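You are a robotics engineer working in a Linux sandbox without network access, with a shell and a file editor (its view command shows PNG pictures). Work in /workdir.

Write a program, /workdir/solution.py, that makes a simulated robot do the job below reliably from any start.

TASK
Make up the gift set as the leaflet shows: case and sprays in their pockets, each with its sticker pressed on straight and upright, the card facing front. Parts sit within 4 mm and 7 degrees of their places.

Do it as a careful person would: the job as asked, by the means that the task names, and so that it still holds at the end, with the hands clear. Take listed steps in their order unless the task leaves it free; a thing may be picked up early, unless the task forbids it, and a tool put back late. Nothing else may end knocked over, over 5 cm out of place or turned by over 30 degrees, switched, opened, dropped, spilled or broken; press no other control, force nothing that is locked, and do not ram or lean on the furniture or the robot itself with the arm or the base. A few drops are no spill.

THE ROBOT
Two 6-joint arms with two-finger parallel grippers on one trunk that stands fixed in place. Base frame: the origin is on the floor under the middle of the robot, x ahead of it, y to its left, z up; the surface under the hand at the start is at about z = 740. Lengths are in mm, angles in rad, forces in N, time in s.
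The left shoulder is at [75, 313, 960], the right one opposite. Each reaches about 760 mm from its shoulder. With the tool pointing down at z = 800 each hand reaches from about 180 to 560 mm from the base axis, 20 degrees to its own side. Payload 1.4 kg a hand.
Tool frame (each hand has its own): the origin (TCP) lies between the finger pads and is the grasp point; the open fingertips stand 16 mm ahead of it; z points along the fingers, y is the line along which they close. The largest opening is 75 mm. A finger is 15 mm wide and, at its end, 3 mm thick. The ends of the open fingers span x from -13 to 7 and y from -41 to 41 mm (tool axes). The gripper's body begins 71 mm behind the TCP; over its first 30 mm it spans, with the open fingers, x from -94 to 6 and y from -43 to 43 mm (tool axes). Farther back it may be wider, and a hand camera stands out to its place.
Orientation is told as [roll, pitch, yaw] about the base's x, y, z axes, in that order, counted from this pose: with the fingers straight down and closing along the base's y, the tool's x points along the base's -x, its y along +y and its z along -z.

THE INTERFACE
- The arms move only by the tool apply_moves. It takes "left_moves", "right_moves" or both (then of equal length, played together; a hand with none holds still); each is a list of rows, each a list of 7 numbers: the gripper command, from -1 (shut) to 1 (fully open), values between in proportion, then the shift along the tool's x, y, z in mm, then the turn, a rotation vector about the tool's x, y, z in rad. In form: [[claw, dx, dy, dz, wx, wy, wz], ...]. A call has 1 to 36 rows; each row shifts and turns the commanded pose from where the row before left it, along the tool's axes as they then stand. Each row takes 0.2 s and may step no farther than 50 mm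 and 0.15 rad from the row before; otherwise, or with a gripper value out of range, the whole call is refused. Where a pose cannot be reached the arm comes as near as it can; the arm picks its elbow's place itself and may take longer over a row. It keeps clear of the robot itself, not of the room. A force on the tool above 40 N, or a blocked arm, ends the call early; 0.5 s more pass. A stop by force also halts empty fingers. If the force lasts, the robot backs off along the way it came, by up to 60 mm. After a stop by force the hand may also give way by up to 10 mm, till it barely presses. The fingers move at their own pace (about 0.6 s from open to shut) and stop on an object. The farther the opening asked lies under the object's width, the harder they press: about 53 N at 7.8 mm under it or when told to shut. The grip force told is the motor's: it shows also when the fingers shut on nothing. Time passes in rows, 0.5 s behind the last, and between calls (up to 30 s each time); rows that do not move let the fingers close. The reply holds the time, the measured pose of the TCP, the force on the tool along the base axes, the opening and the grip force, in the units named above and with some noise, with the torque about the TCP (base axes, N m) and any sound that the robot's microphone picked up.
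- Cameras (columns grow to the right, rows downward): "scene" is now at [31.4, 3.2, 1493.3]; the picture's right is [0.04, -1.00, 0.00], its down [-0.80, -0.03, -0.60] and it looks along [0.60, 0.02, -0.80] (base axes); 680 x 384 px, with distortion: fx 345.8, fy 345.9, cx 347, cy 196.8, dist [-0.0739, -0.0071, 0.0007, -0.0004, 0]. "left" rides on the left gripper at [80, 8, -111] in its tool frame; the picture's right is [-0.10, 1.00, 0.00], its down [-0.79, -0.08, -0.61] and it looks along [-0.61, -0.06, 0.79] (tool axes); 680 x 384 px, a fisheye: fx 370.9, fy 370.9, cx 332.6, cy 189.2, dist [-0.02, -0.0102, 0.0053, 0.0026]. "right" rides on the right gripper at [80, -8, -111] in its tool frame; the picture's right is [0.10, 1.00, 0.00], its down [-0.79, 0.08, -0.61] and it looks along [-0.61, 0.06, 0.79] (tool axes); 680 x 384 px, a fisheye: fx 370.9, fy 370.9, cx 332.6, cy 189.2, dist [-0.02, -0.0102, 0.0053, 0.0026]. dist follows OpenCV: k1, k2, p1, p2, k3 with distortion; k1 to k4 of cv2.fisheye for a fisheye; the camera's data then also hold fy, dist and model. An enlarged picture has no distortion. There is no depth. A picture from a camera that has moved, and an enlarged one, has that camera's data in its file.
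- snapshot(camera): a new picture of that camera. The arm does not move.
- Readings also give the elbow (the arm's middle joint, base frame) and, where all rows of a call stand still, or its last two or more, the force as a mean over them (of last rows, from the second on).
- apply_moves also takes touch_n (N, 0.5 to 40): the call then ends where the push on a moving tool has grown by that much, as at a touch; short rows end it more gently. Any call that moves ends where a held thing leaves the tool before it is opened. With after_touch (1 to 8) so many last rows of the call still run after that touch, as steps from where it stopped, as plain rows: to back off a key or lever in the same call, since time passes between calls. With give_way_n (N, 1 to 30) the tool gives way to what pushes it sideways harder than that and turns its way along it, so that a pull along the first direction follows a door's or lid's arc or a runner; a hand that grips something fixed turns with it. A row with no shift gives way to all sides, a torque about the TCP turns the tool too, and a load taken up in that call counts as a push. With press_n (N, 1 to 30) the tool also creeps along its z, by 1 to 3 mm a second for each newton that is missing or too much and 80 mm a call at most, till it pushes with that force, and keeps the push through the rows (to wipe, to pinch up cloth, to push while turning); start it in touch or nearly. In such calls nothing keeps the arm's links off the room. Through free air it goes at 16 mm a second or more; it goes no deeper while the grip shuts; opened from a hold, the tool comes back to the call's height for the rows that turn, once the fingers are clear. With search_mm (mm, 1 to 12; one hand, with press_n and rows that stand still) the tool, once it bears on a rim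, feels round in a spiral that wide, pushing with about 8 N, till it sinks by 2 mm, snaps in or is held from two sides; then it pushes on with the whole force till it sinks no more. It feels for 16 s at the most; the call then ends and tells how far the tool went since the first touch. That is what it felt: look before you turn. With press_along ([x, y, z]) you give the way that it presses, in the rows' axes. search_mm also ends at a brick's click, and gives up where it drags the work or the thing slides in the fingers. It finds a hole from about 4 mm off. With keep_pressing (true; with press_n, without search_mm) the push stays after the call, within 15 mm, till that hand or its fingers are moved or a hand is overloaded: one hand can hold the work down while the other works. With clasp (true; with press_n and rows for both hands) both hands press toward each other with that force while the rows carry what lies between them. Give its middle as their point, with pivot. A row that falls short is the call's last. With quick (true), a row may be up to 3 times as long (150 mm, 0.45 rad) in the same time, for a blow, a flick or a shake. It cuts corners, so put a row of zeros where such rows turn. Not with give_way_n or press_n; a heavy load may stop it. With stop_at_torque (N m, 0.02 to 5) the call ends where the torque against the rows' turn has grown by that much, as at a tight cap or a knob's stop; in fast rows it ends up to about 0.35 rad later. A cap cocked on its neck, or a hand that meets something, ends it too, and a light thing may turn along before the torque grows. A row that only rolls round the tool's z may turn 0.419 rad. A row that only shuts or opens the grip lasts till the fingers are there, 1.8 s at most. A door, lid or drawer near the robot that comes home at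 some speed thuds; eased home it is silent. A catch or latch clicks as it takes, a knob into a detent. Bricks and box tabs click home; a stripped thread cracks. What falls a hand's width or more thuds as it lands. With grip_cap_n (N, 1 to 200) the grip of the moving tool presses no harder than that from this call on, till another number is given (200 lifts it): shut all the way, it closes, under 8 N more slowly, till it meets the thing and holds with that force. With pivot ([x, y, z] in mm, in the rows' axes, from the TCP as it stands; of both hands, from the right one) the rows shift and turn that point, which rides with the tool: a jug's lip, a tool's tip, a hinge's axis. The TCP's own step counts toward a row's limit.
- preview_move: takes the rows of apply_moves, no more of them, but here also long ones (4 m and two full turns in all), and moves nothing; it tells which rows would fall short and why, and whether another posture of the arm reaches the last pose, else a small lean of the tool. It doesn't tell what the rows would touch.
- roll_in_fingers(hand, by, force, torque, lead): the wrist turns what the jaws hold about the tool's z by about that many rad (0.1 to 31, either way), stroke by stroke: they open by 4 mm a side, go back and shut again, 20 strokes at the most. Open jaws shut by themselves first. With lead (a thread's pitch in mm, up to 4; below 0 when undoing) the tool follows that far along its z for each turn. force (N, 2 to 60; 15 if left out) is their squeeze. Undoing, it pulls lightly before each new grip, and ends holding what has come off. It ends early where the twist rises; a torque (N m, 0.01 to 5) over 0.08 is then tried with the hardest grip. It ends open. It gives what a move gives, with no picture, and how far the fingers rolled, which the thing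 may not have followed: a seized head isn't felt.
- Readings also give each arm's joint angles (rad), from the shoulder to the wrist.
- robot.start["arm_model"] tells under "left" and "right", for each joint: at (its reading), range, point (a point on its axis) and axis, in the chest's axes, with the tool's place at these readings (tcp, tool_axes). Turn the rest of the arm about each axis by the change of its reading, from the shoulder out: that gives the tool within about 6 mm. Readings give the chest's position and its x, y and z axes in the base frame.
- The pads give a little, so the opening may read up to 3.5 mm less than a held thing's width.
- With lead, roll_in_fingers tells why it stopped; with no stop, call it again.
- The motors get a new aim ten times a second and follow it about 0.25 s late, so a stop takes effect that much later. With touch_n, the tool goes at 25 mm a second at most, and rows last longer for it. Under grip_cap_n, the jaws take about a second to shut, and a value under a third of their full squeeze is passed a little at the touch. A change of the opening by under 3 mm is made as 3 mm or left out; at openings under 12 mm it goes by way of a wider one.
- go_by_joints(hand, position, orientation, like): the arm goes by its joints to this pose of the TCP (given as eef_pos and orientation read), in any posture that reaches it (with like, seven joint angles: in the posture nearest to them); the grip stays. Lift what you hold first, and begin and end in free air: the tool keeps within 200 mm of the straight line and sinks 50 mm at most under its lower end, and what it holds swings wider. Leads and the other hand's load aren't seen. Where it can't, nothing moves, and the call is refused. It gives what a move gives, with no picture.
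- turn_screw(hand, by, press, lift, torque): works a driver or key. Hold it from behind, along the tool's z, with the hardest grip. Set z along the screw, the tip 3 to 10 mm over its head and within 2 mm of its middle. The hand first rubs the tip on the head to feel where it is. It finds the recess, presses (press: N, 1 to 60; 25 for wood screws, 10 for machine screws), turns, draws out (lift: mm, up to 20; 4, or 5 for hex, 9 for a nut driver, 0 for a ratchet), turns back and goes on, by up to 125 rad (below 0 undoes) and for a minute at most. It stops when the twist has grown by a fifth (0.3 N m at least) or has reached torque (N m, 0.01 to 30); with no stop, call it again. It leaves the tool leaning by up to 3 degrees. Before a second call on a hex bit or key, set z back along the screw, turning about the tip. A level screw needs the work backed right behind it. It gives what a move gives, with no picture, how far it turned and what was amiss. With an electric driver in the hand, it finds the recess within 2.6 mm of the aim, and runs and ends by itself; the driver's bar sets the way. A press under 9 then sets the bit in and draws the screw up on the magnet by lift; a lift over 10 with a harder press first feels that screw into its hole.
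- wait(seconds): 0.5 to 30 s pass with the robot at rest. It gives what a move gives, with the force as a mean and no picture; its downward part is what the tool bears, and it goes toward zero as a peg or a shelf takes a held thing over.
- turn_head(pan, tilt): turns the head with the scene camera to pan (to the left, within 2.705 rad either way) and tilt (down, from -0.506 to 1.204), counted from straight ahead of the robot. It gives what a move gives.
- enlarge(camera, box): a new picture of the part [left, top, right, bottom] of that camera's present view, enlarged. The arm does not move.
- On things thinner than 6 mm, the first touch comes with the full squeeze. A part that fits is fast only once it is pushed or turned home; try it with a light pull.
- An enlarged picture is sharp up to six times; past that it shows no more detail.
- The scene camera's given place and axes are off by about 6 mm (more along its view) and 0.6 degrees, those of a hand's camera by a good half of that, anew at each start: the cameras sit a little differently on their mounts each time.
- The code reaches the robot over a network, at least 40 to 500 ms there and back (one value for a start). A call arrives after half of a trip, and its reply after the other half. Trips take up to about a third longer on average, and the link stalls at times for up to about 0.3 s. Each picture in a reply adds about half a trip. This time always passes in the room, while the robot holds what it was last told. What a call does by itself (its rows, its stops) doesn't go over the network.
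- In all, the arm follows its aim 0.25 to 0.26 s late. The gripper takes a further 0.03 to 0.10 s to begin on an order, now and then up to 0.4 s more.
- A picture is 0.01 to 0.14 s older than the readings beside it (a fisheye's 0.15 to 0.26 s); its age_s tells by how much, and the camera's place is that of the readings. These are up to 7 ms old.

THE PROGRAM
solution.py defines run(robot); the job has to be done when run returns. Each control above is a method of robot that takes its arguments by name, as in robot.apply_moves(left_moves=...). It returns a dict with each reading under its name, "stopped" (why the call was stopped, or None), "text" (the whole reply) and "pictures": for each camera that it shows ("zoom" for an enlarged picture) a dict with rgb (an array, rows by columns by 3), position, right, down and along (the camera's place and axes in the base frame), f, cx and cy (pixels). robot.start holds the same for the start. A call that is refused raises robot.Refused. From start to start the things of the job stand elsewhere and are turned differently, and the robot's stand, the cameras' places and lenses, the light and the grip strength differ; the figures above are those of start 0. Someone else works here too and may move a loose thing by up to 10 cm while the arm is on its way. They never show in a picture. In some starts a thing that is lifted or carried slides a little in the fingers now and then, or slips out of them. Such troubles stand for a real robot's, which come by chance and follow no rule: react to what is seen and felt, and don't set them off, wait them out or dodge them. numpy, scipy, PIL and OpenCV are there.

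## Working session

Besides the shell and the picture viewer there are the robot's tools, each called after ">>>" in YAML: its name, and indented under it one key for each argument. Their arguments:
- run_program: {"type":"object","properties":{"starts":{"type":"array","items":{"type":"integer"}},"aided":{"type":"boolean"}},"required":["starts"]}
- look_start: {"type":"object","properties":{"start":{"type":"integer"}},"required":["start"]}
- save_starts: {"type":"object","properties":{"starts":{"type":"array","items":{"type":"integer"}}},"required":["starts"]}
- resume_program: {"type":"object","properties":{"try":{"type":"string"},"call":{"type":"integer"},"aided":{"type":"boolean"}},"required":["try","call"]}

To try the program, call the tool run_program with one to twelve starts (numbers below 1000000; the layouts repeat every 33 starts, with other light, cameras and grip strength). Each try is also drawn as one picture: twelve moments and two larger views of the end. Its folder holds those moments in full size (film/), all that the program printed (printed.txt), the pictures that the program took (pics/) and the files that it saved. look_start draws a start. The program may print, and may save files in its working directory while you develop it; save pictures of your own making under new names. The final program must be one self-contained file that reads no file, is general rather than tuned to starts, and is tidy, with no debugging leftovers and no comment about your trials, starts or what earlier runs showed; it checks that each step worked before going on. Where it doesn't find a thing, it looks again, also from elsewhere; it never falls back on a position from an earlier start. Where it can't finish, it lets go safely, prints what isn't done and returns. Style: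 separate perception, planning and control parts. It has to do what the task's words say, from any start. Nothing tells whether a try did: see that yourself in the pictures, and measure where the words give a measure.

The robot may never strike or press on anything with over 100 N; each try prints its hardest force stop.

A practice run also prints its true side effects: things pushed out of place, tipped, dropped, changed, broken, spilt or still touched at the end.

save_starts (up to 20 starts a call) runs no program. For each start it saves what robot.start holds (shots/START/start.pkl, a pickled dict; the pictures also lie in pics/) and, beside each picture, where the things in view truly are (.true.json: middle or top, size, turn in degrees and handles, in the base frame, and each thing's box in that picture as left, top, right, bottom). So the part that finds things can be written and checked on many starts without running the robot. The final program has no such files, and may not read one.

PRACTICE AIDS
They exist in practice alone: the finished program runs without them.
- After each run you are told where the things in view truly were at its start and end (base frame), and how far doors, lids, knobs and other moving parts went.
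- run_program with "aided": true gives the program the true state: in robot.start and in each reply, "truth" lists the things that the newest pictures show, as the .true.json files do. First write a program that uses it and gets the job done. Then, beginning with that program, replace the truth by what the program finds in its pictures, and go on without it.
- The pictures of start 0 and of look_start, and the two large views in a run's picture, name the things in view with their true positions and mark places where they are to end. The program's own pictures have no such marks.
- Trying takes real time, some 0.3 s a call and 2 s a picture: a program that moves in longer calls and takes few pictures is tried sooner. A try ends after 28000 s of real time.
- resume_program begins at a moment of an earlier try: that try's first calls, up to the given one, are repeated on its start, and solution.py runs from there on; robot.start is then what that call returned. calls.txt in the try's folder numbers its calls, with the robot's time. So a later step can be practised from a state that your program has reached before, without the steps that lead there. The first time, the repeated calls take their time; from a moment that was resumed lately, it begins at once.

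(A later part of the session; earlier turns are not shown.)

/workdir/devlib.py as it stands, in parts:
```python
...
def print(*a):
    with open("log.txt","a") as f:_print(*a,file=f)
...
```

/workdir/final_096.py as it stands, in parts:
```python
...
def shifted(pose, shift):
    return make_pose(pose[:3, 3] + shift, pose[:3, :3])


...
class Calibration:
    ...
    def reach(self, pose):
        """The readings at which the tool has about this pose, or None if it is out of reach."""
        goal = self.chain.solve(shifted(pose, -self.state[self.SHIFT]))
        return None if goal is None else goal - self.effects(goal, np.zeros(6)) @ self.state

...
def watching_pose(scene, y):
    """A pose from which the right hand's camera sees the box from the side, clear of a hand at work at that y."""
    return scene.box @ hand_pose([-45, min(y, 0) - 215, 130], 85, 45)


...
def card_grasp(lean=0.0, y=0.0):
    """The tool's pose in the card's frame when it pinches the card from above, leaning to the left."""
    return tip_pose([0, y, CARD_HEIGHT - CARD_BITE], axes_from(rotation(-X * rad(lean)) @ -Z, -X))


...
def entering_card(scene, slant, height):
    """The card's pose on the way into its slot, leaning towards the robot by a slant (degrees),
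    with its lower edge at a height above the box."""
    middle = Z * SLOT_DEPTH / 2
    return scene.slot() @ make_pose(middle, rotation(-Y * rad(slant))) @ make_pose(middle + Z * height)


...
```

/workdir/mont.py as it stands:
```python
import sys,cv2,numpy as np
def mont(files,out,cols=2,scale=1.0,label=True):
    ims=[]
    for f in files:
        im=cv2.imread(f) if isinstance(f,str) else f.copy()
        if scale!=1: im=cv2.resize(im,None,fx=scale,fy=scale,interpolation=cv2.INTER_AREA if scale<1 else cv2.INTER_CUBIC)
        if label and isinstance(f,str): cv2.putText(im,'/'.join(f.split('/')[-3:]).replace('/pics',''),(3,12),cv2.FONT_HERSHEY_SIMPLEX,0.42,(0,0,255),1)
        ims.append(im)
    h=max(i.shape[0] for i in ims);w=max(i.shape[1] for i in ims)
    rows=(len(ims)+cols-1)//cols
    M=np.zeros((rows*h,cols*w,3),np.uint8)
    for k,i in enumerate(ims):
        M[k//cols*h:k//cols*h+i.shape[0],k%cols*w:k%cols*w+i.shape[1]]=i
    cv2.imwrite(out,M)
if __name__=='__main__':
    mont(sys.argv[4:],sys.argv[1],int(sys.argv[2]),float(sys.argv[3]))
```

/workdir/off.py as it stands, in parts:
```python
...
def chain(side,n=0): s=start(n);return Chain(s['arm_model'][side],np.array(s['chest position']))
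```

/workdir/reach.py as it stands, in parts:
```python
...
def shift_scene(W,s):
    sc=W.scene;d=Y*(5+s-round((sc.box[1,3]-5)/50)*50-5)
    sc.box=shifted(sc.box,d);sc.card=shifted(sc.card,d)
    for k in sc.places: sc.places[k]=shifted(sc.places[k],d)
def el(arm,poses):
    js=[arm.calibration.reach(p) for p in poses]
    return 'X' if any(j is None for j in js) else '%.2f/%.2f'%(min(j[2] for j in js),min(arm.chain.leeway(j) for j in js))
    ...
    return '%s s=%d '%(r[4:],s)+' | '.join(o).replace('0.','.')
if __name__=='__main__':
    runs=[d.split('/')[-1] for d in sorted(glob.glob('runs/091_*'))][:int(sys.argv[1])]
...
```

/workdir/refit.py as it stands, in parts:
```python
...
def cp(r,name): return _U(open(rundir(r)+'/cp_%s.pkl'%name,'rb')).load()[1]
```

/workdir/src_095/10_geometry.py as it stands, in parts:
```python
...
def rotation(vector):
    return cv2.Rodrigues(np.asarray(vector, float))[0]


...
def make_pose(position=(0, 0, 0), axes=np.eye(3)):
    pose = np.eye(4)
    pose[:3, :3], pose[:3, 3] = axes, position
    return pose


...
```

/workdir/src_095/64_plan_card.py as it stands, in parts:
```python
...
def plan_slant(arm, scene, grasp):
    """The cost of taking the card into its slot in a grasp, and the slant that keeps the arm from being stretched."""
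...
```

>>> run_program:
  starts: [32,20023,20026,20030,20032,20035,20040,20044,20049,20052,20061,20057]

```text
start 32: the program ran to its end; ended at 785 s after 462 calls; force stops 0; side effects: none; picture: runs/096_start32/film.png
truly, at the start (base frame, mm): yellow mask case middle [490.0, 192.0, 759.0], turned -88.0 degrees; pink pocket spray middle [499.0, 347.0, 765.0], turned -95.0 degrees; blue pocket spray middle [496.0, 269.0, 765.0], turned -86.0 degrees; navy sticker middle [556.0, -260.0, 814.0], turned -90.0 degrees; green sticker middle [543.0, -320.0, 814.0], turned -90.0 degrees; orange sticker middle [543.0, -200.0, 814.0], turned -90.0 degrees; yellow greeting card middle [628.0, 290.0, 811.0], turned -90.0 degrees; pen pot middle [-15.0, 630.0, 799.0], turned 180.0 degrees; sticker peel block middle [572.0, -260.0, 781.0], turned -90.0 degrees
truly, at the end (base frame, mm): yellow mask case middle [490.0, 5.0, 774.0], turned -90.0 degrees; pink pocket spray middle [489.0, 80.0, 777.0], turned -90.0 degrees; blue pocket spray middle [489.0, -84.0, 777.0], turned -90.0 degrees; navy sticker middle [489.0, 7.0, 785.0], turned -90.0 degrees; green sticker middle [468.0, 86.0, 794.0], turned -90.0 degrees; orange sticker middle [467.0, -77.0, 794.0], turned -90.0 degrees; yellow greeting card middle [564.0, 5.0, 814.0], turned -90.0 degrees; pen pot middle [-15.0, 630.0, 799.0], turned 180.0 degrees; sticker peel block middle [571.0, -260.0, 781.0], turned -90.0 degrees
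The gift set is made up.

start 20023: the program ran to its end; ended at 894 s after 529 calls; force stops 0; side effects: none; picture: runs/096_start20023/film.png
truly, at the start (base frame, mm): yellow mask case middle [490.0, 192.0, 759.0], turned -88.0 degrees; pink pocket spray middle [509.0, 371.0, 765.0], turned 84.0 degrees; blue pocket spray middle [496.0, 269.0, 765.0], turned -86.0 degrees; navy sticker middle [556.0, -260.0, 814.0], turned -90.0 degrees; green sticker middle [543.0, -320.0, 814.0], turned -90.0 degrees; orange sticker middle [543.0, -200.0, 814.0], turned -90.0 degrees; yellow greeting card middle [628.0, 290.0, 811.0], turned -90.0 degrees; pen pot middle [-15.0, 630.0, 799.0], turned 180.0 degrees; sticker peel block middle [572.0, -260.0, 781.0], turned -90.0 degrees
truly, at the end (base frame, mm): yellow mask case middle [489.0, 5.0, 774.0], turned -90.0 degrees; pink pocket spray middle [488.0, 79.0, 777.0], turned -90.0 degrees; blue pocket spray middle [487.0, -86.0, 777.0], turned -90.0 degrees; navy sticker middle [489.0, 5.0, 785.0], turned -90.0 degrees; green sticker middle [466.0, 86.0, 794.0], turned -90.0 degrees; orange sticker middle [467.0, -78.0, 794.0], turned -90.0 degrees; yellow greeting card middle [564.0, 4.0, 814.0], turned -90.0 degrees; pen pot middle [-15.0, 630.0, 799.0], turned 180.0 degrees; sticker peel block middle [570.0, -260.0, 781.0], turned -90.0 degrees
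The gift set is made up.

start 20026: the program ran to its end; ended at 884 s after 521 calls; force stops 0; side effects: none; picture: runs/096_start20026/film.png
truly, at the start (base frame, mm): yellow mask case middle [507.0, 286.0, 759.0], turned 95.0 degrees; pink pocket spray middle [493.0, 476.0, 765.0], turned 52.0 degrees; blue pocket spray middle [496.0, 369.0, 765.0], turned -86.0 degrees; navy sticker middle [556.0, -160.0, 814.0], turned -90.0 degrees; green sticker middle [543.0, -220.0, 814.0], turned -90.0 degrees; orange sticker middle [543.0, -100.0, 814.0], turned -90.0 degrees; yellow greeting card middle [628.0, 390.0, 811.0], turned -90.0 degrees; pen pot middle [-15.0, 730.0, 799.0], turned 180.0 degrees; sticker peel block middle [572.0, -160.0, 781.0], turned -90.0 degrees
truly, at the end (base frame, mm): yellow mask case middle [490.0, 105.0, 774.0], turned -90.0 degrees; pink pocket spray middle [490.0, 178.0, 777.0], turned -90.0 degrees; blue pocket spray middle [489.0, 15.0, 777.0], turned -90.0 degrees; navy sticker middle [490.0, 106.0, 785.0], turned -90.0 degrees; green sticker middle [468.0, 186.0, 794.0], turned -90.0 degrees; orange sticker middle [468.0, 23.0, 794.0], turned -90.0 degrees; yellow greeting card middle [561.0, 104.0, 814.0], turned -90.0 degrees; pen pot middle [-15.0, 730.0, 799.0], turned 180.0 degrees; sticker peel block middle [572.0, -160.0, 781.0], turned -90.0 degrees; gift box middle [501.0, 104.0, 760.0], turned -90.0 degrees
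The gift set is made up.

start 20030: the program ran to its end; ended at 779 s after 461 calls; force stops 0; side effects: none; picture: runs/096_start20030/film.png
truly, at the start (base frame, mm): yellow mask case middle [490.0, 192.0, 759.0], turned -88.0 degrees; pink pocket spray middle [499.0, 347.0, 765.0], turned -95.0 degrees; blue pocket spray middle [496.0, 269.0, 765.0], turned -86.0 degrees; navy sticker middle [556.0, -260.0, 814.0], turned -90.0 degrees; green sticker middle [543.0, -320.0, 814.0], turned -90.0 degrees; orange sticker middle [543.0, -200.0, 814.0], turned -90.0 degrees; yellow greeting card middle [628.0, 290.0, 811.0], turned -90.0 degrees; gift box middle [500.0, 5.0, 760.0], turned -90.0 degrees; sticker peel block middle [572.0, -260.0, 781.0], turned -90.0 degrees; gift set board middle [545.0, 5.0, 753.0], turned -90.0 degrees
truly, at the end (base frame, mm): yellow mask case middle [490.0, 5.0, 774.0], turned -90.0 degrees; pink pocket spray middle [489.0, 80.0, 777.0], turned -90.0 degrees; blue pocket spray middle [489.0, -85.0, 777.0], turned -90.0 degrees; navy sticker middle [489.0, 4.0, 785.0], turned -91.0 degrees; green sticker middle [469.0, 87.0, 794.0], turned -90.0 degrees; orange sticker middle [467.0, -77.0, 794.0], turned -90.0 degrees; yellow greeting card middle [564.0, 6.0, 814.0], turned -90.0 degrees; sticker peel block middle [572.0, -260.0, 781.0], turned -90.0 degrees
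The gift set is made up.

start 20032: the program ran to its end; ended at 896 s after 435 calls; force stops 0; side effects: none; picture: runs/096_start20032/film.png
truly, at the start (base frame, mm): yellow mask case middle [490.0, 142.0, 759.0], turned -88.0 degrees; pink pocket spray middle [480.0, 334.0, 765.0], turned 9.0 degrees; blue pocket spray middle [496.0, 219.0, 765.0], turned -86.0 degrees; navy sticker middle [556.0, -310.0, 814.0], turned -90.0 degrees; green sticker middle [543.0, -370.0, 814.0], turned -90.0 degrees; orange sticker middle [543.0, -250.0, 814.0], turned -90.0 degrees; yellow greeting card middle [628.0, 240.0, 811.0], turned -90.0 degrees; pen pot middle [-15.0, 580.0, 799.0], turned 180.0 degrees; sticker peel block middle [572.0, -310.0, 781.0], turned -90.0 degrees
truly, at the end (base frame, mm): yellow mask case middle [487.0, -47.0, 774.0], turned -90.0 degrees; pink pocket spray middle [488.0, 29.0, 777.0], turned -90.0 degrees; blue pocket spray middle [487.0, -136.0, 777.0], turned -90.0 degrees; navy sticker middle [486.0, -47.0, 785.0], turned -90.0 degrees; green sticker middle [467.0, 37.0, 794.0], turned -91.0 degrees; orange sticker middle [466.0, -128.0, 794.0], turned -91.0 degrees; yellow greeting card middle [561.0, -45.0, 814.0], turned -90.0 degrees; pen pot middle [-15.0, 580.0, 799.0], turned 180.0 degrees; sticker peel block middle [572.0, -310.0, 781.0], turned -90.0 degrees
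The gift set is made up.

start 20035: the program ran to its end; ended at 841 s after 438 calls; force stops 0; side effects: none; picture: runs/096_start20035/film.png
truly, at the start (base frame, mm): yellow mask case middle [490.0, 192.0, 759.0], turned -88.0 degrees; pink pocket spray middle [499.0, 347.0, 765.0], turned -95.0 degrees; blue pocket spray middle [496.0, 269.0, 765.0], turned -86.0 degrees; navy sticker middle [556.0, -260.0, 814.0], turned -90.0 degrees; green sticker middle [543.0, -320.0, 814.0], turned -90.0 degrees; orange sticker middle [543.0, -200.0, 814.0], turned -90.0 degrees; yellow greeting card middle [628.0, 290.0, 811.0], turned -90.0 degrees; pen pot middle [-15.0, 630.0, 799.0], turned 180.0 degrees; sticker peel block middle [572.0, -260.0, 781.0], turned -90.0 degrees
truly, at the end (base frame, mm): yellow mask case middle [490.0, 5.0, 774.0], turned -90.0 degrees; pink pocket spray middle [488.0, 79.0, 777.0], turned -91.0 degrees; blue pocket spray middle [490.0, -86.0, 777.0], turned -90.0 degrees; navy sticker middle [489.0, 5.0, 785.0], turned -90.0 degrees; green sticker middle [467.0, 86.0, 794.0], turned -90.0 degrees; orange sticker middle [468.0, -78.0, 794.0], turned -90.0 degrees; yellow greeting card middle [565.0, 4.0, 814.0], turned -90.0 degrees; pen pot middle [-15.0, 630.0, 799.0], turned 180.0 degrees; sticker peel block middle [571.0, -260.0, 781.0], turned -90.0 degrees
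The gift set is made up.

start 20040: the program ran to its end; ended at 957 s after 488 calls; force stops 0; side effects: none; picture: runs/096_start20040/film.png
truly, at the start (base frame, mm): yellow mask case middle [490.0, 192.0, 759.0], turned -88.0 degrees; pink pocket spray middle [499.0, 347.0, 765.0], turned -95.0 degrees; blue pocket spray middle [496.0, 269.0, 765.0], turned -86.0 degrees; navy sticker middle [556.0, -260.0, 814.0], turned -90.0 degrees; green sticker middle [543.0, -320.0, 814.0], turned -90.0 degrees; orange sticker middle [543.0, -200.0, 814.0], turned -90.0 degrees; yellow greeting card middle [628.0, 290.0, 811.0], turned -90.0 degrees; pen pot middle [-15.0, 630.0, 799.0], turned 180.0 degrees; sticker peel block middle [572.0, -260.0, 781.0], turned -90.0 degrees
truly, at the end (base frame, mm): yellow mask case middle [489.0, 4.0, 774.0], turned -90.0 degrees; pink pocket spray middle [488.0, 79.0, 777.0], turned -90.0 degrees; blue pocket spray middle [487.0, -86.0, 777.0], turned -90.0 degrees; navy sticker middle [487.0, 5.0, 785.0], turned -90.0 degrees; green sticker middle [466.0, 86.0, 794.0], turned -89.0 degrees; orange sticker middle [464.0, -78.0, 794.0], turned -89.0 degrees; yellow greeting card middle [563.0, 4.0, 814.0], turned -90.0 degrees; pen pot middle [-15.0, 630.0, 799.0], turned 180.0 degrees; sticker peel block middle [572.0, -260.0, 781.0], turned -90.0 degrees
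The gift set is made up.

start 20044: the program ran to its end; ended at 755 s after 434 calls; force stops 0; side effects: none; picture: runs/096_start20044/film.png
truly, at the start (base frame, mm): yellow mask case middle [490.0, 192.0, 759.0], turned -88.0 degrees; pink pocket spray middle [499.0, 347.0, 765.0], turned -95.0 degrees; blue pocket spray middle [496.0, 269.0, 765.0], turned -86.0 degrees; navy sticker middle [556.0, -260.0, 814.0], turned -90.0 degrees; green sticker middle [543.0, -320.0, 814.0], turned -90.0 degrees; orange sticker middle [543.0, -200.0, 814.0], turned -90.0 degrees; yellow greeting card middle [628.0, 290.0, 811.0], turned -90.0 degrees; sticker peel block middle [572.0, -260.0, 781.0], turned -90.0 degrees; gift box middle [500.0, 5.0, 760.0], turned -90.0 degrees; gift set board middle [545.0, 5.0, 753.0], turned -90.0 degrees
truly, at the end (base frame, mm): yellow mask case middle [489.0, 5.0, 774.0], turned -90.0 degrees; pink pocket spray middle [490.0, 79.0, 777.0], turned -90.0 degrees; blue pocket spray middle [489.0, -86.0, 777.0], turned -90.0 degrees; navy sticker middle [489.0, 5.0, 785.0], turned -90.0 degrees; green sticker middle [468.0, 86.0, 794.0], turned -90.0 degrees; orange sticker middle [469.0, -79.0, 794.0], turned -90.0 degrees; yellow greeting card middle [563.0, 4.0, 814.0], turned -90.0 degrees; pen pot middle [-15.0, 630.0, 799.0], turned 180.0 degrees; sticker peel block middle [571.0, -260.0, 781.0], turned -90.0 degrees
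The gift set is made up.

start 20049: the program ran to its end; ended at 752 s after 453 calls; force stops 0; side effects: none; picture: runs/096_start20049/film.png
truly, at the start (base frame, mm): yellow mask case middle [490.0, 192.0, 759.0], turned -88.0 degrees; pink pocket spray middle [515.0, 381.0, 765.0], turned 15.0 degrees; blue pocket spray middle [496.0, 269.0, 765.0], turned -86.0 degrees; navy sticker middle [556.0, -260.0, 814.0], turned -90.0 degrees; green sticker middle [543.0, -320.0, 814.0], turned -90.0 degrees; orange sticker middle [543.0, -200.0, 814.0], turned -90.0 degrees; yellow greeting card middle [628.0, 290.0, 811.0], turned -90.0 degrees; pen pot middle [-15.0, 630.0, 799.0], turned 180.0 degrees; sticker peel block middle [572.0, -260.0, 781.0], turned -90.0 degrees
truly, at the end (base frame, mm): yellow mask case middle [490.0, 5.0, 774.0], turned -90.0 degrees; pink pocket spray middle [490.0, 80.0, 777.0], turned -90.0 degrees; blue pocket spray middle [489.0, -86.0, 777.0], turned -90.0 degrees; navy sticker middle [489.0, 4.0, 785.0], turned -90.0 degrees; green sticker middle [468.0, 86.0, 794.0], turned -89.0 degrees; orange sticker middle [467.0, -78.0, 794.0], turned -90.0 degrees; yellow greeting card middle [567.0, 5.0, 814.0], turned -90.0 degrees; pen pot middle [-15.0, 630.0, 799.0], turned 180.0 degrees; sticker peel block middle [570.0, -260.0, 781.0], turned -90.0 degrees
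The gift set is made up.

start 20052: the program ran to its end; ended at 730 s after 444 calls; force stops 0; side effects: none; picture: runs/096_start20052/film.png
truly, at the start (base frame, mm): yellow mask case middle [490.0, 242.0, 759.0], turned -88.0 degrees; pink pocket spray middle [499.0, 397.0, 765.0], turned -95.0 degrees; blue pocket spray middle [496.0, 319.0, 765.0], turned -86.0 degrees; navy sticker middle [556.0, -210.0, 814.0], turned -90.0 degrees; green sticker middle [543.0, -270.0, 814.0], turned -90.0 degrees; orange sticker middle [543.0, -150.0, 814.0], turned -90.0 degrees; yellow greeting card middle [627.0, 340.0, 811.0], turned -90.0 degrees; gift box middle [500.0, 55.0, 760.0], turned -90.0 degrees; gift set board middle [545.0, 55.0, 753.0], turned -90.0 degrees; sticker peel block middle [572.0, -210.0, 781.0], turned -90.0 degrees
truly, at the end (base frame, mm): yellow mask case middle [490.0, 53.0, 774.0], turned -90.0 degrees; pink pocket spray middle [489.0, 129.0, 777.0], turned -90.0 degrees; blue pocket spray middle [490.0, -36.0, 777.0], turned -90.0 degrees; navy sticker middle [490.0, 52.0, 785.0], turned -90.0 degrees; green sticker middle [468.0, 137.0, 794.0], turned -89.0 degrees; orange sticker middle [468.0, -29.0, 794.0], turned -91.0 degrees; yellow greeting card middle [562.0, 55.0, 814.0], turned -90.0 degrees; sticker peel block middle [572.0, -210.0, 781.0], turned -90.0 degrees
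The gift set is made up.

start 20061: the program ran to its end; ended at 769 s after 452 calls; force stops 0; side effects: none; picture: runs/096_start20061/film.png
truly, at the start (base frame, mm): yellow mask case middle [490.0, 192.0, 759.0], turned -88.0 degrees; pink pocket spray middle [499.0, 347.0, 765.0], turned -95.0 degrees; blue pocket spray middle [496.0, 269.0, 765.0], turned -86.0 degrees; navy sticker middle [556.0, -260.0, 814.0], turned -90.0 degrees; green sticker middle [543.0, -320.0, 814.0], turned -90.0 degrees; orange sticker middle [543.0, -200.0, 814.0], turned -90.0 degrees; yellow greeting card middle [627.0, 290.0, 811.0], turned -90.0 degrees; pen pot middle [-15.0, 630.0, 799.0], turned 180.0 degrees; sticker peel block middle [572.0, -260.0, 781.0], turned -90.0 degrees
truly, at the end (base frame, mm): yellow mask case middle [490.0, 6.0, 774.0], turned -90.0 degrees; pink pocket spray middle [488.0, 80.0, 777.0], turned -90.0 degrees; blue pocket spray middle [490.0, -85.0, 777.0], turned -90.0 degrees; navy sticker middle [490.0, 6.0, 785.0], turned -90.0 degrees; green sticker middle [467.0, 87.0, 794.0], turned -89.0 degrees; orange sticker middle [469.0, -77.0, 794.0], turned -90.0 degrees; yellow greeting card middle [565.0, 5.0, 814.0], turned -90.0 degrees; pen pot middle [-15.0, 630.0, 799.0], turned 180.0 degrees; sticker peel block middle [571.0, -260.0, 781.0], turned -90.0 degrees
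The gift set is made up.

start 20057: the program ran to its end; ended at 743 s after 450 calls; force stops 0; side effects: none; picture: runs/096_start20057/film.png
truly, at the start (base frame, mm): yellow mask case middle [490.0, 142.0, 759.0], turned -88.0 degrees; pink pocket spray middle [499.0, 297.0, 765.0], turned -95.0 degrees; blue pocket spray middle [496.0, 219.0, 765.0], turned -86.0 degrees; navy sticker middle [556.0, -310.0, 814.0], turned -90.0 degrees; green sticker middle [543.0, -370.0, 814.0], turned -90.0 degrees; orange sticker middle [543.0, -250.0, 814.0], turned -90.0 degrees; yellow greeting card middle [628.0, 240.0, 811.0], turned -90.0 degrees; pen pot middle [-15.0, 580.0, 799.0], turned 180.0 degrees; sticker peel block middle [572.0, -310.0, 781.0], turned -90.0 degrees
truly, at the end (base frame, mm): yellow mask case middle [488.0, -47.0, 774.0], turned -90.0 degrees; pink pocket spray middle [488.0, 29.0, 777.0], turned -90.0 degrees; blue pocket spray middle [488.0, -135.0, 777.0], turned -90.0 degrees; navy sticker middle [487.0, -46.0, 785.0], turned -90.0 degrees; green sticker middle [466.0, 37.0, 794.0], turned -90.0 degrees; orange sticker middle [467.0, -128.0, 794.0], turned -90.0 degrees; yellow greeting card middle [564.0, -46.0, 814.0], turned -90.0 degrees; pen pot middle [-15.0, 580.0, 799.0], turned 180.0 degrees; sticker peel block middle [571.0, -310.0, 781.0], turned -90.0 degrees
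The gift set is made up.
```

```bash
cd /workdir && cp -r src src_096; cd runs/096_start20049/pics; ls | grep png | tail -8 | tr '\n' ' '; python3 ../../../mont.py /workdir/m.png 3 0.7 $(ls | grep png | tail -9)
```

```text
495_zoom.png 496_zoom.png 497_zoom.png 498_zoom.png 499_zoom.png 500_zoom.png 501_zoom.png 502_zoom.png 
```

View /workdir/m.png

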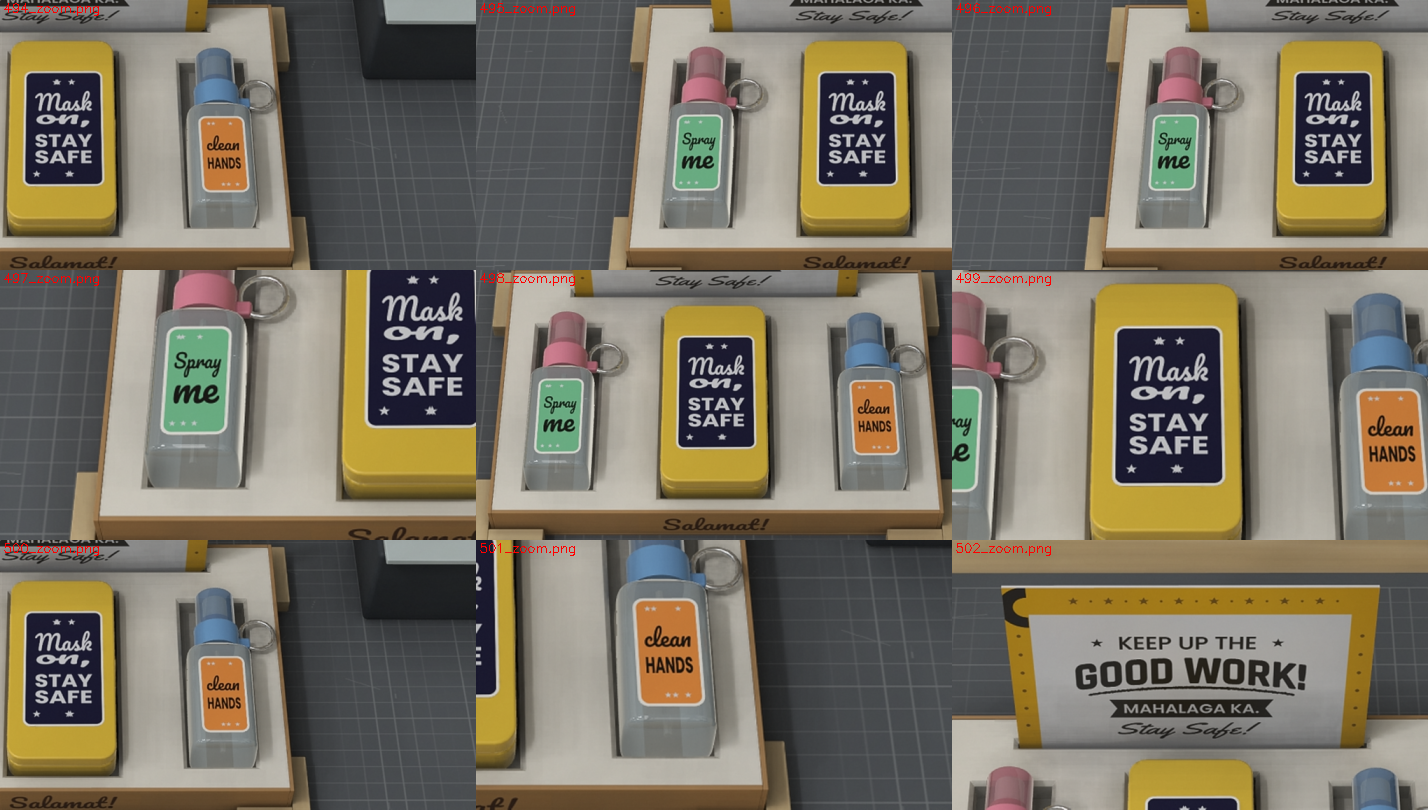

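```bash
cd /workdir && cat > solution.py <<'E'
def run(robot):
    r = robot.snapshot(camera="scene")
    for t in r["truth"]:
        if any(k in t["name"] for k in ("card", "gift box", "board")): print(t)
E
```

```text
(no output)
```

>>> resume_program:
  try: "096_start20049"
  call: 453
  aided: true

```text
start 20049: the program ran to its end; ended at 752 s after 1 calls; force stops 0; side effects: none; picture: runs/097_start20049/film.png
truly, at the start (base frame, mm): yellow mask case middle [490.0, 192.0, 759.0], turned -88.0 degrees; pink pocket spray middle [515.0, 381.0, 765.0], turned 15.0 degrees; blue pocket spray middle [496.0, 269.0, 765.0], turned -86.0 degrees; navy sticker middle [556.0, -260.0, 814.0], turned -90.0 degrees; green sticker middle [543.0, -320.0, 814.0], turned -90.0 degrees; orange sticker middle [543.0, -200.0, 814.0], turned -90.0 degrees; yellow greeting card middle [628.0, 290.0, 811.0], turned -90.0 degrees; pen pot middle [-15.0, 630.0, 799.0], turned 180.0 degrees; sticker peel block middle [572.0, -260.0, 781.0], turned -90.0 degrees
truly, at the end (base frame, mm): yellow mask case middle [490.0, 5.0, 774.0], turned -90.0 degrees; pink pocket spray middle [490.0, 80.0, 777.0], turned -90.0 degrees; blue pocket spray middle [489.0, -86.0, 777.0], turned -90.0 degrees; navy sticker middle [489.0, 4.0, 785.0], turned -90.0 degrees; green sticker middle [468.0, 86.0, 794.0], turned -89.0 degrees; orange sticker middle [467.0, -78.0, 794.0], turned -90.0 degrees; yellow greeting card middle [567.0, 5.0, 814.0], turned -90.0 degrees; pen pot middle [-15.0, 630.0, 799.0], turned 180.0 degrees; sticker peel block middle [570.0, -260.0, 781.0], turned -90.0 degrees
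{'name': 'yellow greeting card', 'centre': [567.0, 5.0, 814.0], 'size': [160.0, 1.0, 122.0], 'yaw': -90.0, 'tilt': 3, 'foot_top_z': [753.0, 875.0]}
```

```bash
cd /workdir && cp final_096.py solution.py && cat > reach2.py <<'E'
from reach import *
np.set_printoptions(precision=2,suppress=True)
for r in ('091_start10007','091_start10047'):
  for s in (-50,-100):
    W=cp(r,'yellow');shift_scene(W,s);sc=W.scene;a=W.left
    if s==-50 and r.endswith('7'): print('low',a.chain.low,'high',a.chain.high)
    for lean,y in ((49,45),(55,45),(61,45),(67,45),(55,60),(61,60),(67,60)):
        g=shifted(card_grasp(lean,y),X*4)
        print(r[-5:],s,lean,y,[el(a,[entering_card(sc,sl,h)@g for h in (28,-19)]) for sl in (0,4,8)],a.calibration.reach(entering_card(sc,4,-19)@g))
    print('watch',[W.right.calibration.reach(watching_pose(sc,y)) for y in (0,-82)])
E
python3 reach2.py
```

```text
low [-2.58 -1.54  0.35 -1.54  0.03 -2.06] high [3.02 2.06 3.05 1.54 3.11 2.06]
10007 -50 49 45 ['0.97/0.05', '1.15/0.05', '1.27/0.05'] [0.26 1.08 1.15 0.51 0.75 2.01]
10007 -50 55 45 ['1.05/0.03', '1.19/0.03', '1.29/0.03'] [0.25 1.11 1.19 0.4  0.65 2.03]
10007 -50 61 45 ['1.12/-0.02', '1.22/-0.01', '1.31/-0.01'] [0.23 1.14 1.22 0.28 0.55 2.07]
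10007 -50 67 45 ['X', 'X', 'X'] None
10007 -50 55 60 ['1.06/0.07', '1.20/0.07', '1.30/0.07'] [0.22 1.1  1.2  0.44 0.64 1.99]
10007 -50 61 60 ['1.12/0.03', '1.22/0.04', '1.31/0.04'] [0.2  1.13 1.22 0.33 0.53 2.02]
10007 -50 67 60 ['1.17/-0.03', '1.25/-0.03', '1.32/-0.02'] [0.2  1.17 1.25 0.19 0.43 2.08]
watch [array([-0.1 ,  0.51,  1.57,  1.09,  0.81, -1.59]), array([-0.3 ,  0.63,  1.38,  1.35,  0.84, -1.87])]
10007 -100 49 45 ['X', 'X', 'X'] None
10007 -100 55 45 ['X', 'X', 'X'] None
10007 -100 61 45 ['X', 'X', 'X'] None
10007 -100 67 45 ['X', 'X', 'X'] None
10007 -100 55 60 ['X', 'X', 'X'] None
10007 -100 61 60 ['X', 'X', 'X'] None
10007 -100 67 60 ['X', 'X', 'X'] None
watch [array([-0.23,  0.57,  1.47,  1.25,  0.82, -1.77]), array([-0.41,  0.74,  1.21,  1.52,  0.87, -2.02])]
low [-2.58 -1.54  0.35 -1.54  0.03 -2.06] high [3.02 2.06 3.05 1.54 3.11 2.06]
10047 -50 49 45 ['0.42/0.07', '0.81/0.14', '0.99/0.14'] [0.25 1.26 0.81 0.82 0.77 1.92]
10047 -50 55 45 ['0.63/0.11', '0.87/0.11', '1.01/0.12'] [0.24 1.27 0.87 0.71 0.67 1.95]
10047 -50 61 45 ['0.75/0.07', '0.91/0.07', '1.03/0.08'] [0.23 1.29 0.91 0.59 0.57 1.99]
10047 -50 67 45 ['X', 'X', 'X'] None
10047 -50 55 60 ['0.64/0.15', '0.88/0.15', '1.03/0.16'] [0.21 1.27 0.88 0.74 0.66 1.9 ]
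10047 -50 61 60 ['0.76/0.11', '0.92/0.12', '1.04/0.12'] [0.2  1.29 0.92 0.63 0.55 1.94]
10047 -50 67 60 ['0.83/0.05', '0.95/0.05', '1.06/0.06'] [0.19 1.32 0.95 0.49 0.46 2.  ]
watch [array([-0.13,  0.48,  1.61,  1.06,  0.77, -1.57]), array([-0.33,  0.6 ,  1.42,  1.32,  0.79, -1.86])]
10047 -100 49 45 ['X', '0.66/0.02', '0.87/0.03'] [0.34 1.34 0.67 0.81 0.8  2.04]
10047 -100 55 45 ['X', 'X', 'X'] None
10047 -100 61 45 ['X', 'X', 'X'] None
10047 -100 67 45 ['X', 'X', 'X'] None
10047 -100 55 60 ['X', '0.81/0.02', '0.96/0.03'] [0.3  1.31 0.81 0.67 0.69 2.04]
10047 -100 61 60 ['X', 'X', 'X'] None
10047 -100 67 60 ['X', 'X', 'X'] None
watch [array([-0.25,  0.55,  1.51,  1.22,  0.78, -1.75]), array([-0.45,  0.71,  1.25,  1.48,  0.82, -2.01])]
```

```bash
cd /workdir && cat > reach2.py <<'E'
from reach import *
np.set_printoptions(precision=2,suppress=True)
for r in ('091_start10007','091_start10047','091_start9966'):
  for s in (-100,):
    W=cp(r,'yellow');shift_scene(W,s);sc=W.scene;a=W.left
    for y in (45,65):
      for lean in (19,25,31,37,43,49):
        g=shifted(card_grasp(lean,y),X*4)
        print(r[-5:],s,lean,y,[el(a,[entering_card(sc,sl,h)@g for h in (28,-19)]) for sl in (0,4,8,12)])
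    for lean in (45,55,65):
        g=shifted(card_grasp(lean,45),X*4)@make_pose([0,0,0],rotation(Z*np.pi))
        print('flip',r[-5:],s,lean,[el(a,[entering_card(sc,sl,h)@g for h in (28,-19)]) for sl in (0,4,8,12)])
E
python3 reach2.py; grep -h "slant" runs/091*/log.txt runs/085*/log.txt | grep -oE "slant [0-9]+" | sort | uniq -c; grep -h FINAL runs/09[15]*/log.txt runs/085*/log.txt | grep -oE "card.*" | sort | uniq -c | sort -k2 | tr '\n' ';'
```

```text
10007 -100 19 45 ['X', 'X', 'X', 'X']
10007 -100 25 45 ['X', '0.47/-0.04', '0.85/-0.05', '1.07/-0.05']
10007 -100 31 45 ['X', '0.72/-0.04', '0.97/-0.04', '1.16/-0.04']
10007 -100 37 45 ['0.55/-0.04', '0.87/-0.04', '1.07/-0.04', '1.22/-0.04']
10007 -100 43 45 ['0.75/-0.05', '0.97/-0.05', '1.14/-0.05', '1.26/-0.04']
10007 -100 49 45 ['X', 'X', 'X', 'X']
10007 -100 19 65 ['X', 'X', '0.80/-0.03', '1.04/-0.04']
10007 -100 25 65 ['X', '0.64/-0.01', '0.94/-0.01', '1.14/-0.02']
10007 -100 31 65 ['0.38/0.00', '0.81/-0.00', '1.04/-0.00', '1.22/-0.01']
10007 -100 37 65 ['0.66/0.00', '0.93/0.00', '1.13/-0.00', '1.27/-0.00']
10007 -100 43 65 ['0.81/-0.00', '1.03/-0.01', '1.19/-0.01', '1.31/-0.00']
10007 -100 49 65 ['0.93/-0.02', '1.10/-0.02', '1.23/-0.02', '1.33/-0.02']
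flip 10007 -100 45 ['X', '0.62/0.27', '0.92/0.57', '1.12/0.77']
flip 10007 -100 55 ['0.67/0.32', '0.94/0.59', '1.13/0.73', '1.28/0.76']
flip 10007 -100 65 ['0.98/0.52', '1.15/0.54', '1.29/0.57', '1.39/0.59']
10047 -100 19 45 ['X', 'X', 'X', '0.47/0.03']
10047 -100 25 45 ['X', 'X', 'X', '0.72/0.04']
10047 -100 31 45 ['X', 'X', '0.49/0.05', '0.84/0.05']
10047 -100 37 45 ['X', 'X', '0.70/0.05', '0.92/0.05']
10047 -100 43 45 ['X', '0.46/0.04', '0.80/0.04', '0.98/0.05']
10047 -100 49 45 ['X', '0.66/0.02', '0.87/0.03', '1.03/0.03']
10047 -100 19 65 ['X', 'X', 'X', '0.67/0.06']
10047 -100 25 65 ['X', 'X', 'X', '0.83/0.07']
10047 -100 31 65 ['X', 'X', '0.65/0.09', '0.93/0.08']
10047 -100 37 65 ['X', 'X', '0.79/0.09', '0.99/0.09']
10047 -100 43 65 ['X', '0.60/0.08', '0.87/0.08', '1.04/0.09']
10047 -100 49 65 ['X', '0.74/0.07', '0.93/0.07', '1.07/0.07']
flip 10047 -100 45 ['X', 'X', 'X', '0.81/0.46']
flip 10047 -100 55 ['X', 'X', '0.80/0.45', '1.02/0.67']
flip 10047 -100 65 ['0.47/0.12', '0.82/0.47', '1.02/0.58', '1.15/0.61']
t9966 -100 19 45 ['X', 'X', 'X', '0.76/0.03']
t9966 -100 25 45 ['X', 'X', '0.59/0.05', '0.91/0.04']
t9966 -100 31 45 ['X', 'X', '0.78/0.05', '1.01/0.05']
t9966 -100 37 45 ['X', '0.60/0.06', '0.90/0.06', '1.07/0.06']
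t9966 -100 43 45 ['X', '0.77/0.05', '0.98/0.05', '1.12/0.05']
t9966 -100 49 45 ['X', '0.88/0.03', '1.03/0.03', '1.16/0.04']
t9966 -100 19 65 ['X', 'X', '0.50/0.07', '0.88/0.06']
t9966 -100 25 65 ['X', 'X', '0.73/0.08', '1.00/0.08']
t9966 -100 31 65 ['X', '0.51/0.09', '0.87/0.09', '1.08/0.09']
t9966 -100 37 65 ['X', '0.71/0.10', '0.97/0.09', '1.13/0.09']
t9966 -100 43 65 ['0.48/0.09', '0.84/0.09', '1.03/0.09', '1.17/0.09']
t9966 -100 49 65 ['0.69/0.07', '0.93/0.07', '1.08/0.07', '1.20/0.08']
flip t9966 -100 45 ['X', 'X', '0.70/0.35', '0.97/0.62']
flip t9966 -100 55 ['X', '0.72/0.37', '0.97/0.62', '1.15/0.74']
flip t9966 -100 65 ['0.77/0.42', '0.99/0.52', '1.15/0.55', '1.27/0.58']
     56 slant 0
     42 slant 1
     24 slant 2
      3 slant 3
      7 slant 4
      1 card [ 0 -1  0] y0 t0;      2 card [ 1 -1  0] y0 t0;      2 card [-2  0  0] y0 t2;      1 card [-2  0  0] y0 t3;      1 card [-2 -1  0] y0 t2;      6 card [0 0 0] y0 t0;      2 card [0 1 0] y0 t0;      8 card [1 0 0] y0 t0;      1 card [1 0 0] y0 t1;      1 card [1 1 0] y0 t0;      1 card [2 0 0] y0 t1;      2 card [2 1 0] y0 t1;
```

```bash
cd /workdir && cat > reach2.py <<'E'
from reach import *
np.set_printoptions(precision=2,suppress=True)
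def one(r):
    try: W=cp(r,'card')
    except Exception as e: return '%s -'%r
    sc=W.scene;a=W.left;d=Y*(-50-round((sc.box[1,3]-5)/50)*50);sc.box=shifted(sc.box,d);o=[]
    for y in (45,62):
        cost,lean,sl=min((lean/30+p[0],lean,p[1]) for lean in range(37,56,6) for p in [plan_slant(a,sc,shifted(card_grasp(lean,y),X*4))])
        o.append('y%d c%.1f l%d s%d %s'%(y,cost,lean,sl,el(a,[entering_card(sc,sl,h)@shifted(card_grasp(lean,y),X*4) for h in (28,-19)])))
    return '%s %s J7off %.3f'%(r[9:],' | '.join(o),a.calibration.state[5])
if __name__=='__main__':
    runs=[d.split('/')[-1] for p in ('079','085','091','095') for d in sorted(glob.glob('runs/%s_*'%p))]
    with Pool(2) as P: print('\n'.join(sorted(P.map(one,runs),key=lambda l:l.split()[-1])).replace('0.','.'))
E
python3 reach2.py
```

```text
7340 y45 c2.6 l37 s2 .91/.11 | y62 c2.0 l37 s1 .89/.15 J7off -.001
9980 y45 c2.6 l37 s2 .91/.11 | y62 c2.1 l37 s1 .89/.15 J7off -.002
7338 y45 c3.1 l43 s2 .87/.09 | y62 c2.5 l43 s2 .89/.13 J7off -.025
6810 y45 c3.1 l43 s2 .85/.09 | y62 c2.5 l43 s2 .88/.13 J7off -.027
7342 y45 c2.9 l37 s2 .87/.09 | y62 c2.4 l37 s2 .91/.13 J7off -.029
6880 y45 c3.0 l37 s2 .85/.09 | y62 c2.4 l37 s2 .89/.13 J7off -.030
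9909 y45 c3.0 l37 s2 .84/.09 | y62 c2.4 l37 s2 .88/.13 J7off -.032
6740 y45 c3.1 l37 s1 .90/.07 | y62 c2.5 l37 s1 .94/.11 J7off -.041
61 y45 c3.5 l43 s3 .87/.07 | y62 c2.9 l43 s2 .84/.11 J7off -.042
10007 y45 c3.1 l37 s2 .92/.07 | y62 c2.6 l37 s1 .90/.11 J7off -.045
94 y45 c3.5 l43 s3 .84/.08 | y62 c2.9 l43 s3 .87/.12 J7off -.045
28 y45 c3.6 l43 s3 .84/.08 | y62 c3.0 l43 s3 .87/.12 J7off -.047
127 y45 c3.6 l43 s3 .84/.08 | y62 c3.0 l43 s3 .87/.11 J7off -.048
7009 y45 c3.4 l37 s1 .87/.05 | y62 c2.8 l37 s1 .91/.09 J7off -.055
7339 y45 c3.4 l37 s2 .90/.05 | y62 c2.9 l37 s1 .88/.09 J7off -.059
10012 y45 c3.4 l37 s2 .92/.05 | y62 c2.8 l37 s1 .90/.09 J7off -.059
7343 y45 c3.4 l37 s2 .87/.06 | y62 c2.8 l37 s2 .90/.09 J7off -.068
9983 y45 c3.5 l37 s2 .85/.05 | y62 c2.9 l37 s2 .89/.09 J7off -.074
9914 y45 c2.6 l37 s1 .89/.11 | y62 c2.1 l37 s1 .92/.14 J7off .004
7341 y45 c3.5 l49 s5 .80/.14 | y62 c2.8 l49 s4 .76/.18 J7off .007
7361 y45 c2.8 l43 s3 .87/.13 | y62 c2.2 l43 s2 .84/.17 J7off .007
7341 y45 c3.5 l49 s5 .80/.14 | y62 c2.8 l49 s4 .77/.18 J7off .008
6846 y45 c3.5 l49 s5 .81/.14 | y62 c2.8 l49 s4 .77/.18 J7off .011
10047 y45 c3.4 l49 s4 .79/.13 | y62 c2.7 l49 s4 .81/.17 J7off .014
6634 y45 c2.6 l37 s3 .88/.12 | y62 c2.0 l37 s2 .86/.16 J7off .018
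7360 y45 c2.6 l37 s3 .87/.13 | y62 c2.0 l37 s2 .85/.17 J7off .020
7362 y45 c2.5 l37 s2 .84/.13 | y62 c1.9 l37 s2 .88/.17 J7off .024
6669 y45 c2.4 l37 s2 .86/.13 | y62 c1.9 l37 s2 .89/.17 J7off .025
6930 y45 c2.4 l43 s3 .88/.15 | y62 c1.8 l43 s2 .85/.19 J7off .030
6968 y45 c2.1 l37 s2 .88/.15 | y62 c1.6 l37 s2 .91/.19 J7off .033
9966 y45 c2.4 l43 s2 .83/.15 | y62 c1.8 l43 s2 .86/.19 J7off .034
7359 y45 c2.3 l43 s2 .83/.16 | y62 c1.7 l43 s2 .86/.20 J7off .035
7345 y45 c2.1 l37 s2 .86/.15 | y62 c1.5 l37 s2 .90/.19 J7off .042
7344 y45 c2.1 l37 s2 .85/.16 | y62 c1.5 l37 s2 .89/.19 J7off .044
10050 y45 c2.2 l37 s2 .87/.15 | y62 c1.6 l37 s2 .91/.18 J7off .044
9944 y45 c2.2 l43 s2 .88/.16 | y62 c1.6 l43 s2 .91/.20 J7off .044
6916 y45 c2.1 l37 s2 .86/.16 | y62 c1.5 l37 s2 .90/.20 J7off .045
9985 y45 c2.2 l37 s2 .85/.15 | y62 c1.6 l37 s2 .89/.19 J7off .045
6776 y45 c2.2 l43 s2 .88/.16 | y62 c1.6 l37 s3 .88/.20 J7off .046
6705 y45 c2.2 l49 s3 .81/.22 | y62 c2.1 l49 s3 .83/.26 J7off .093
```

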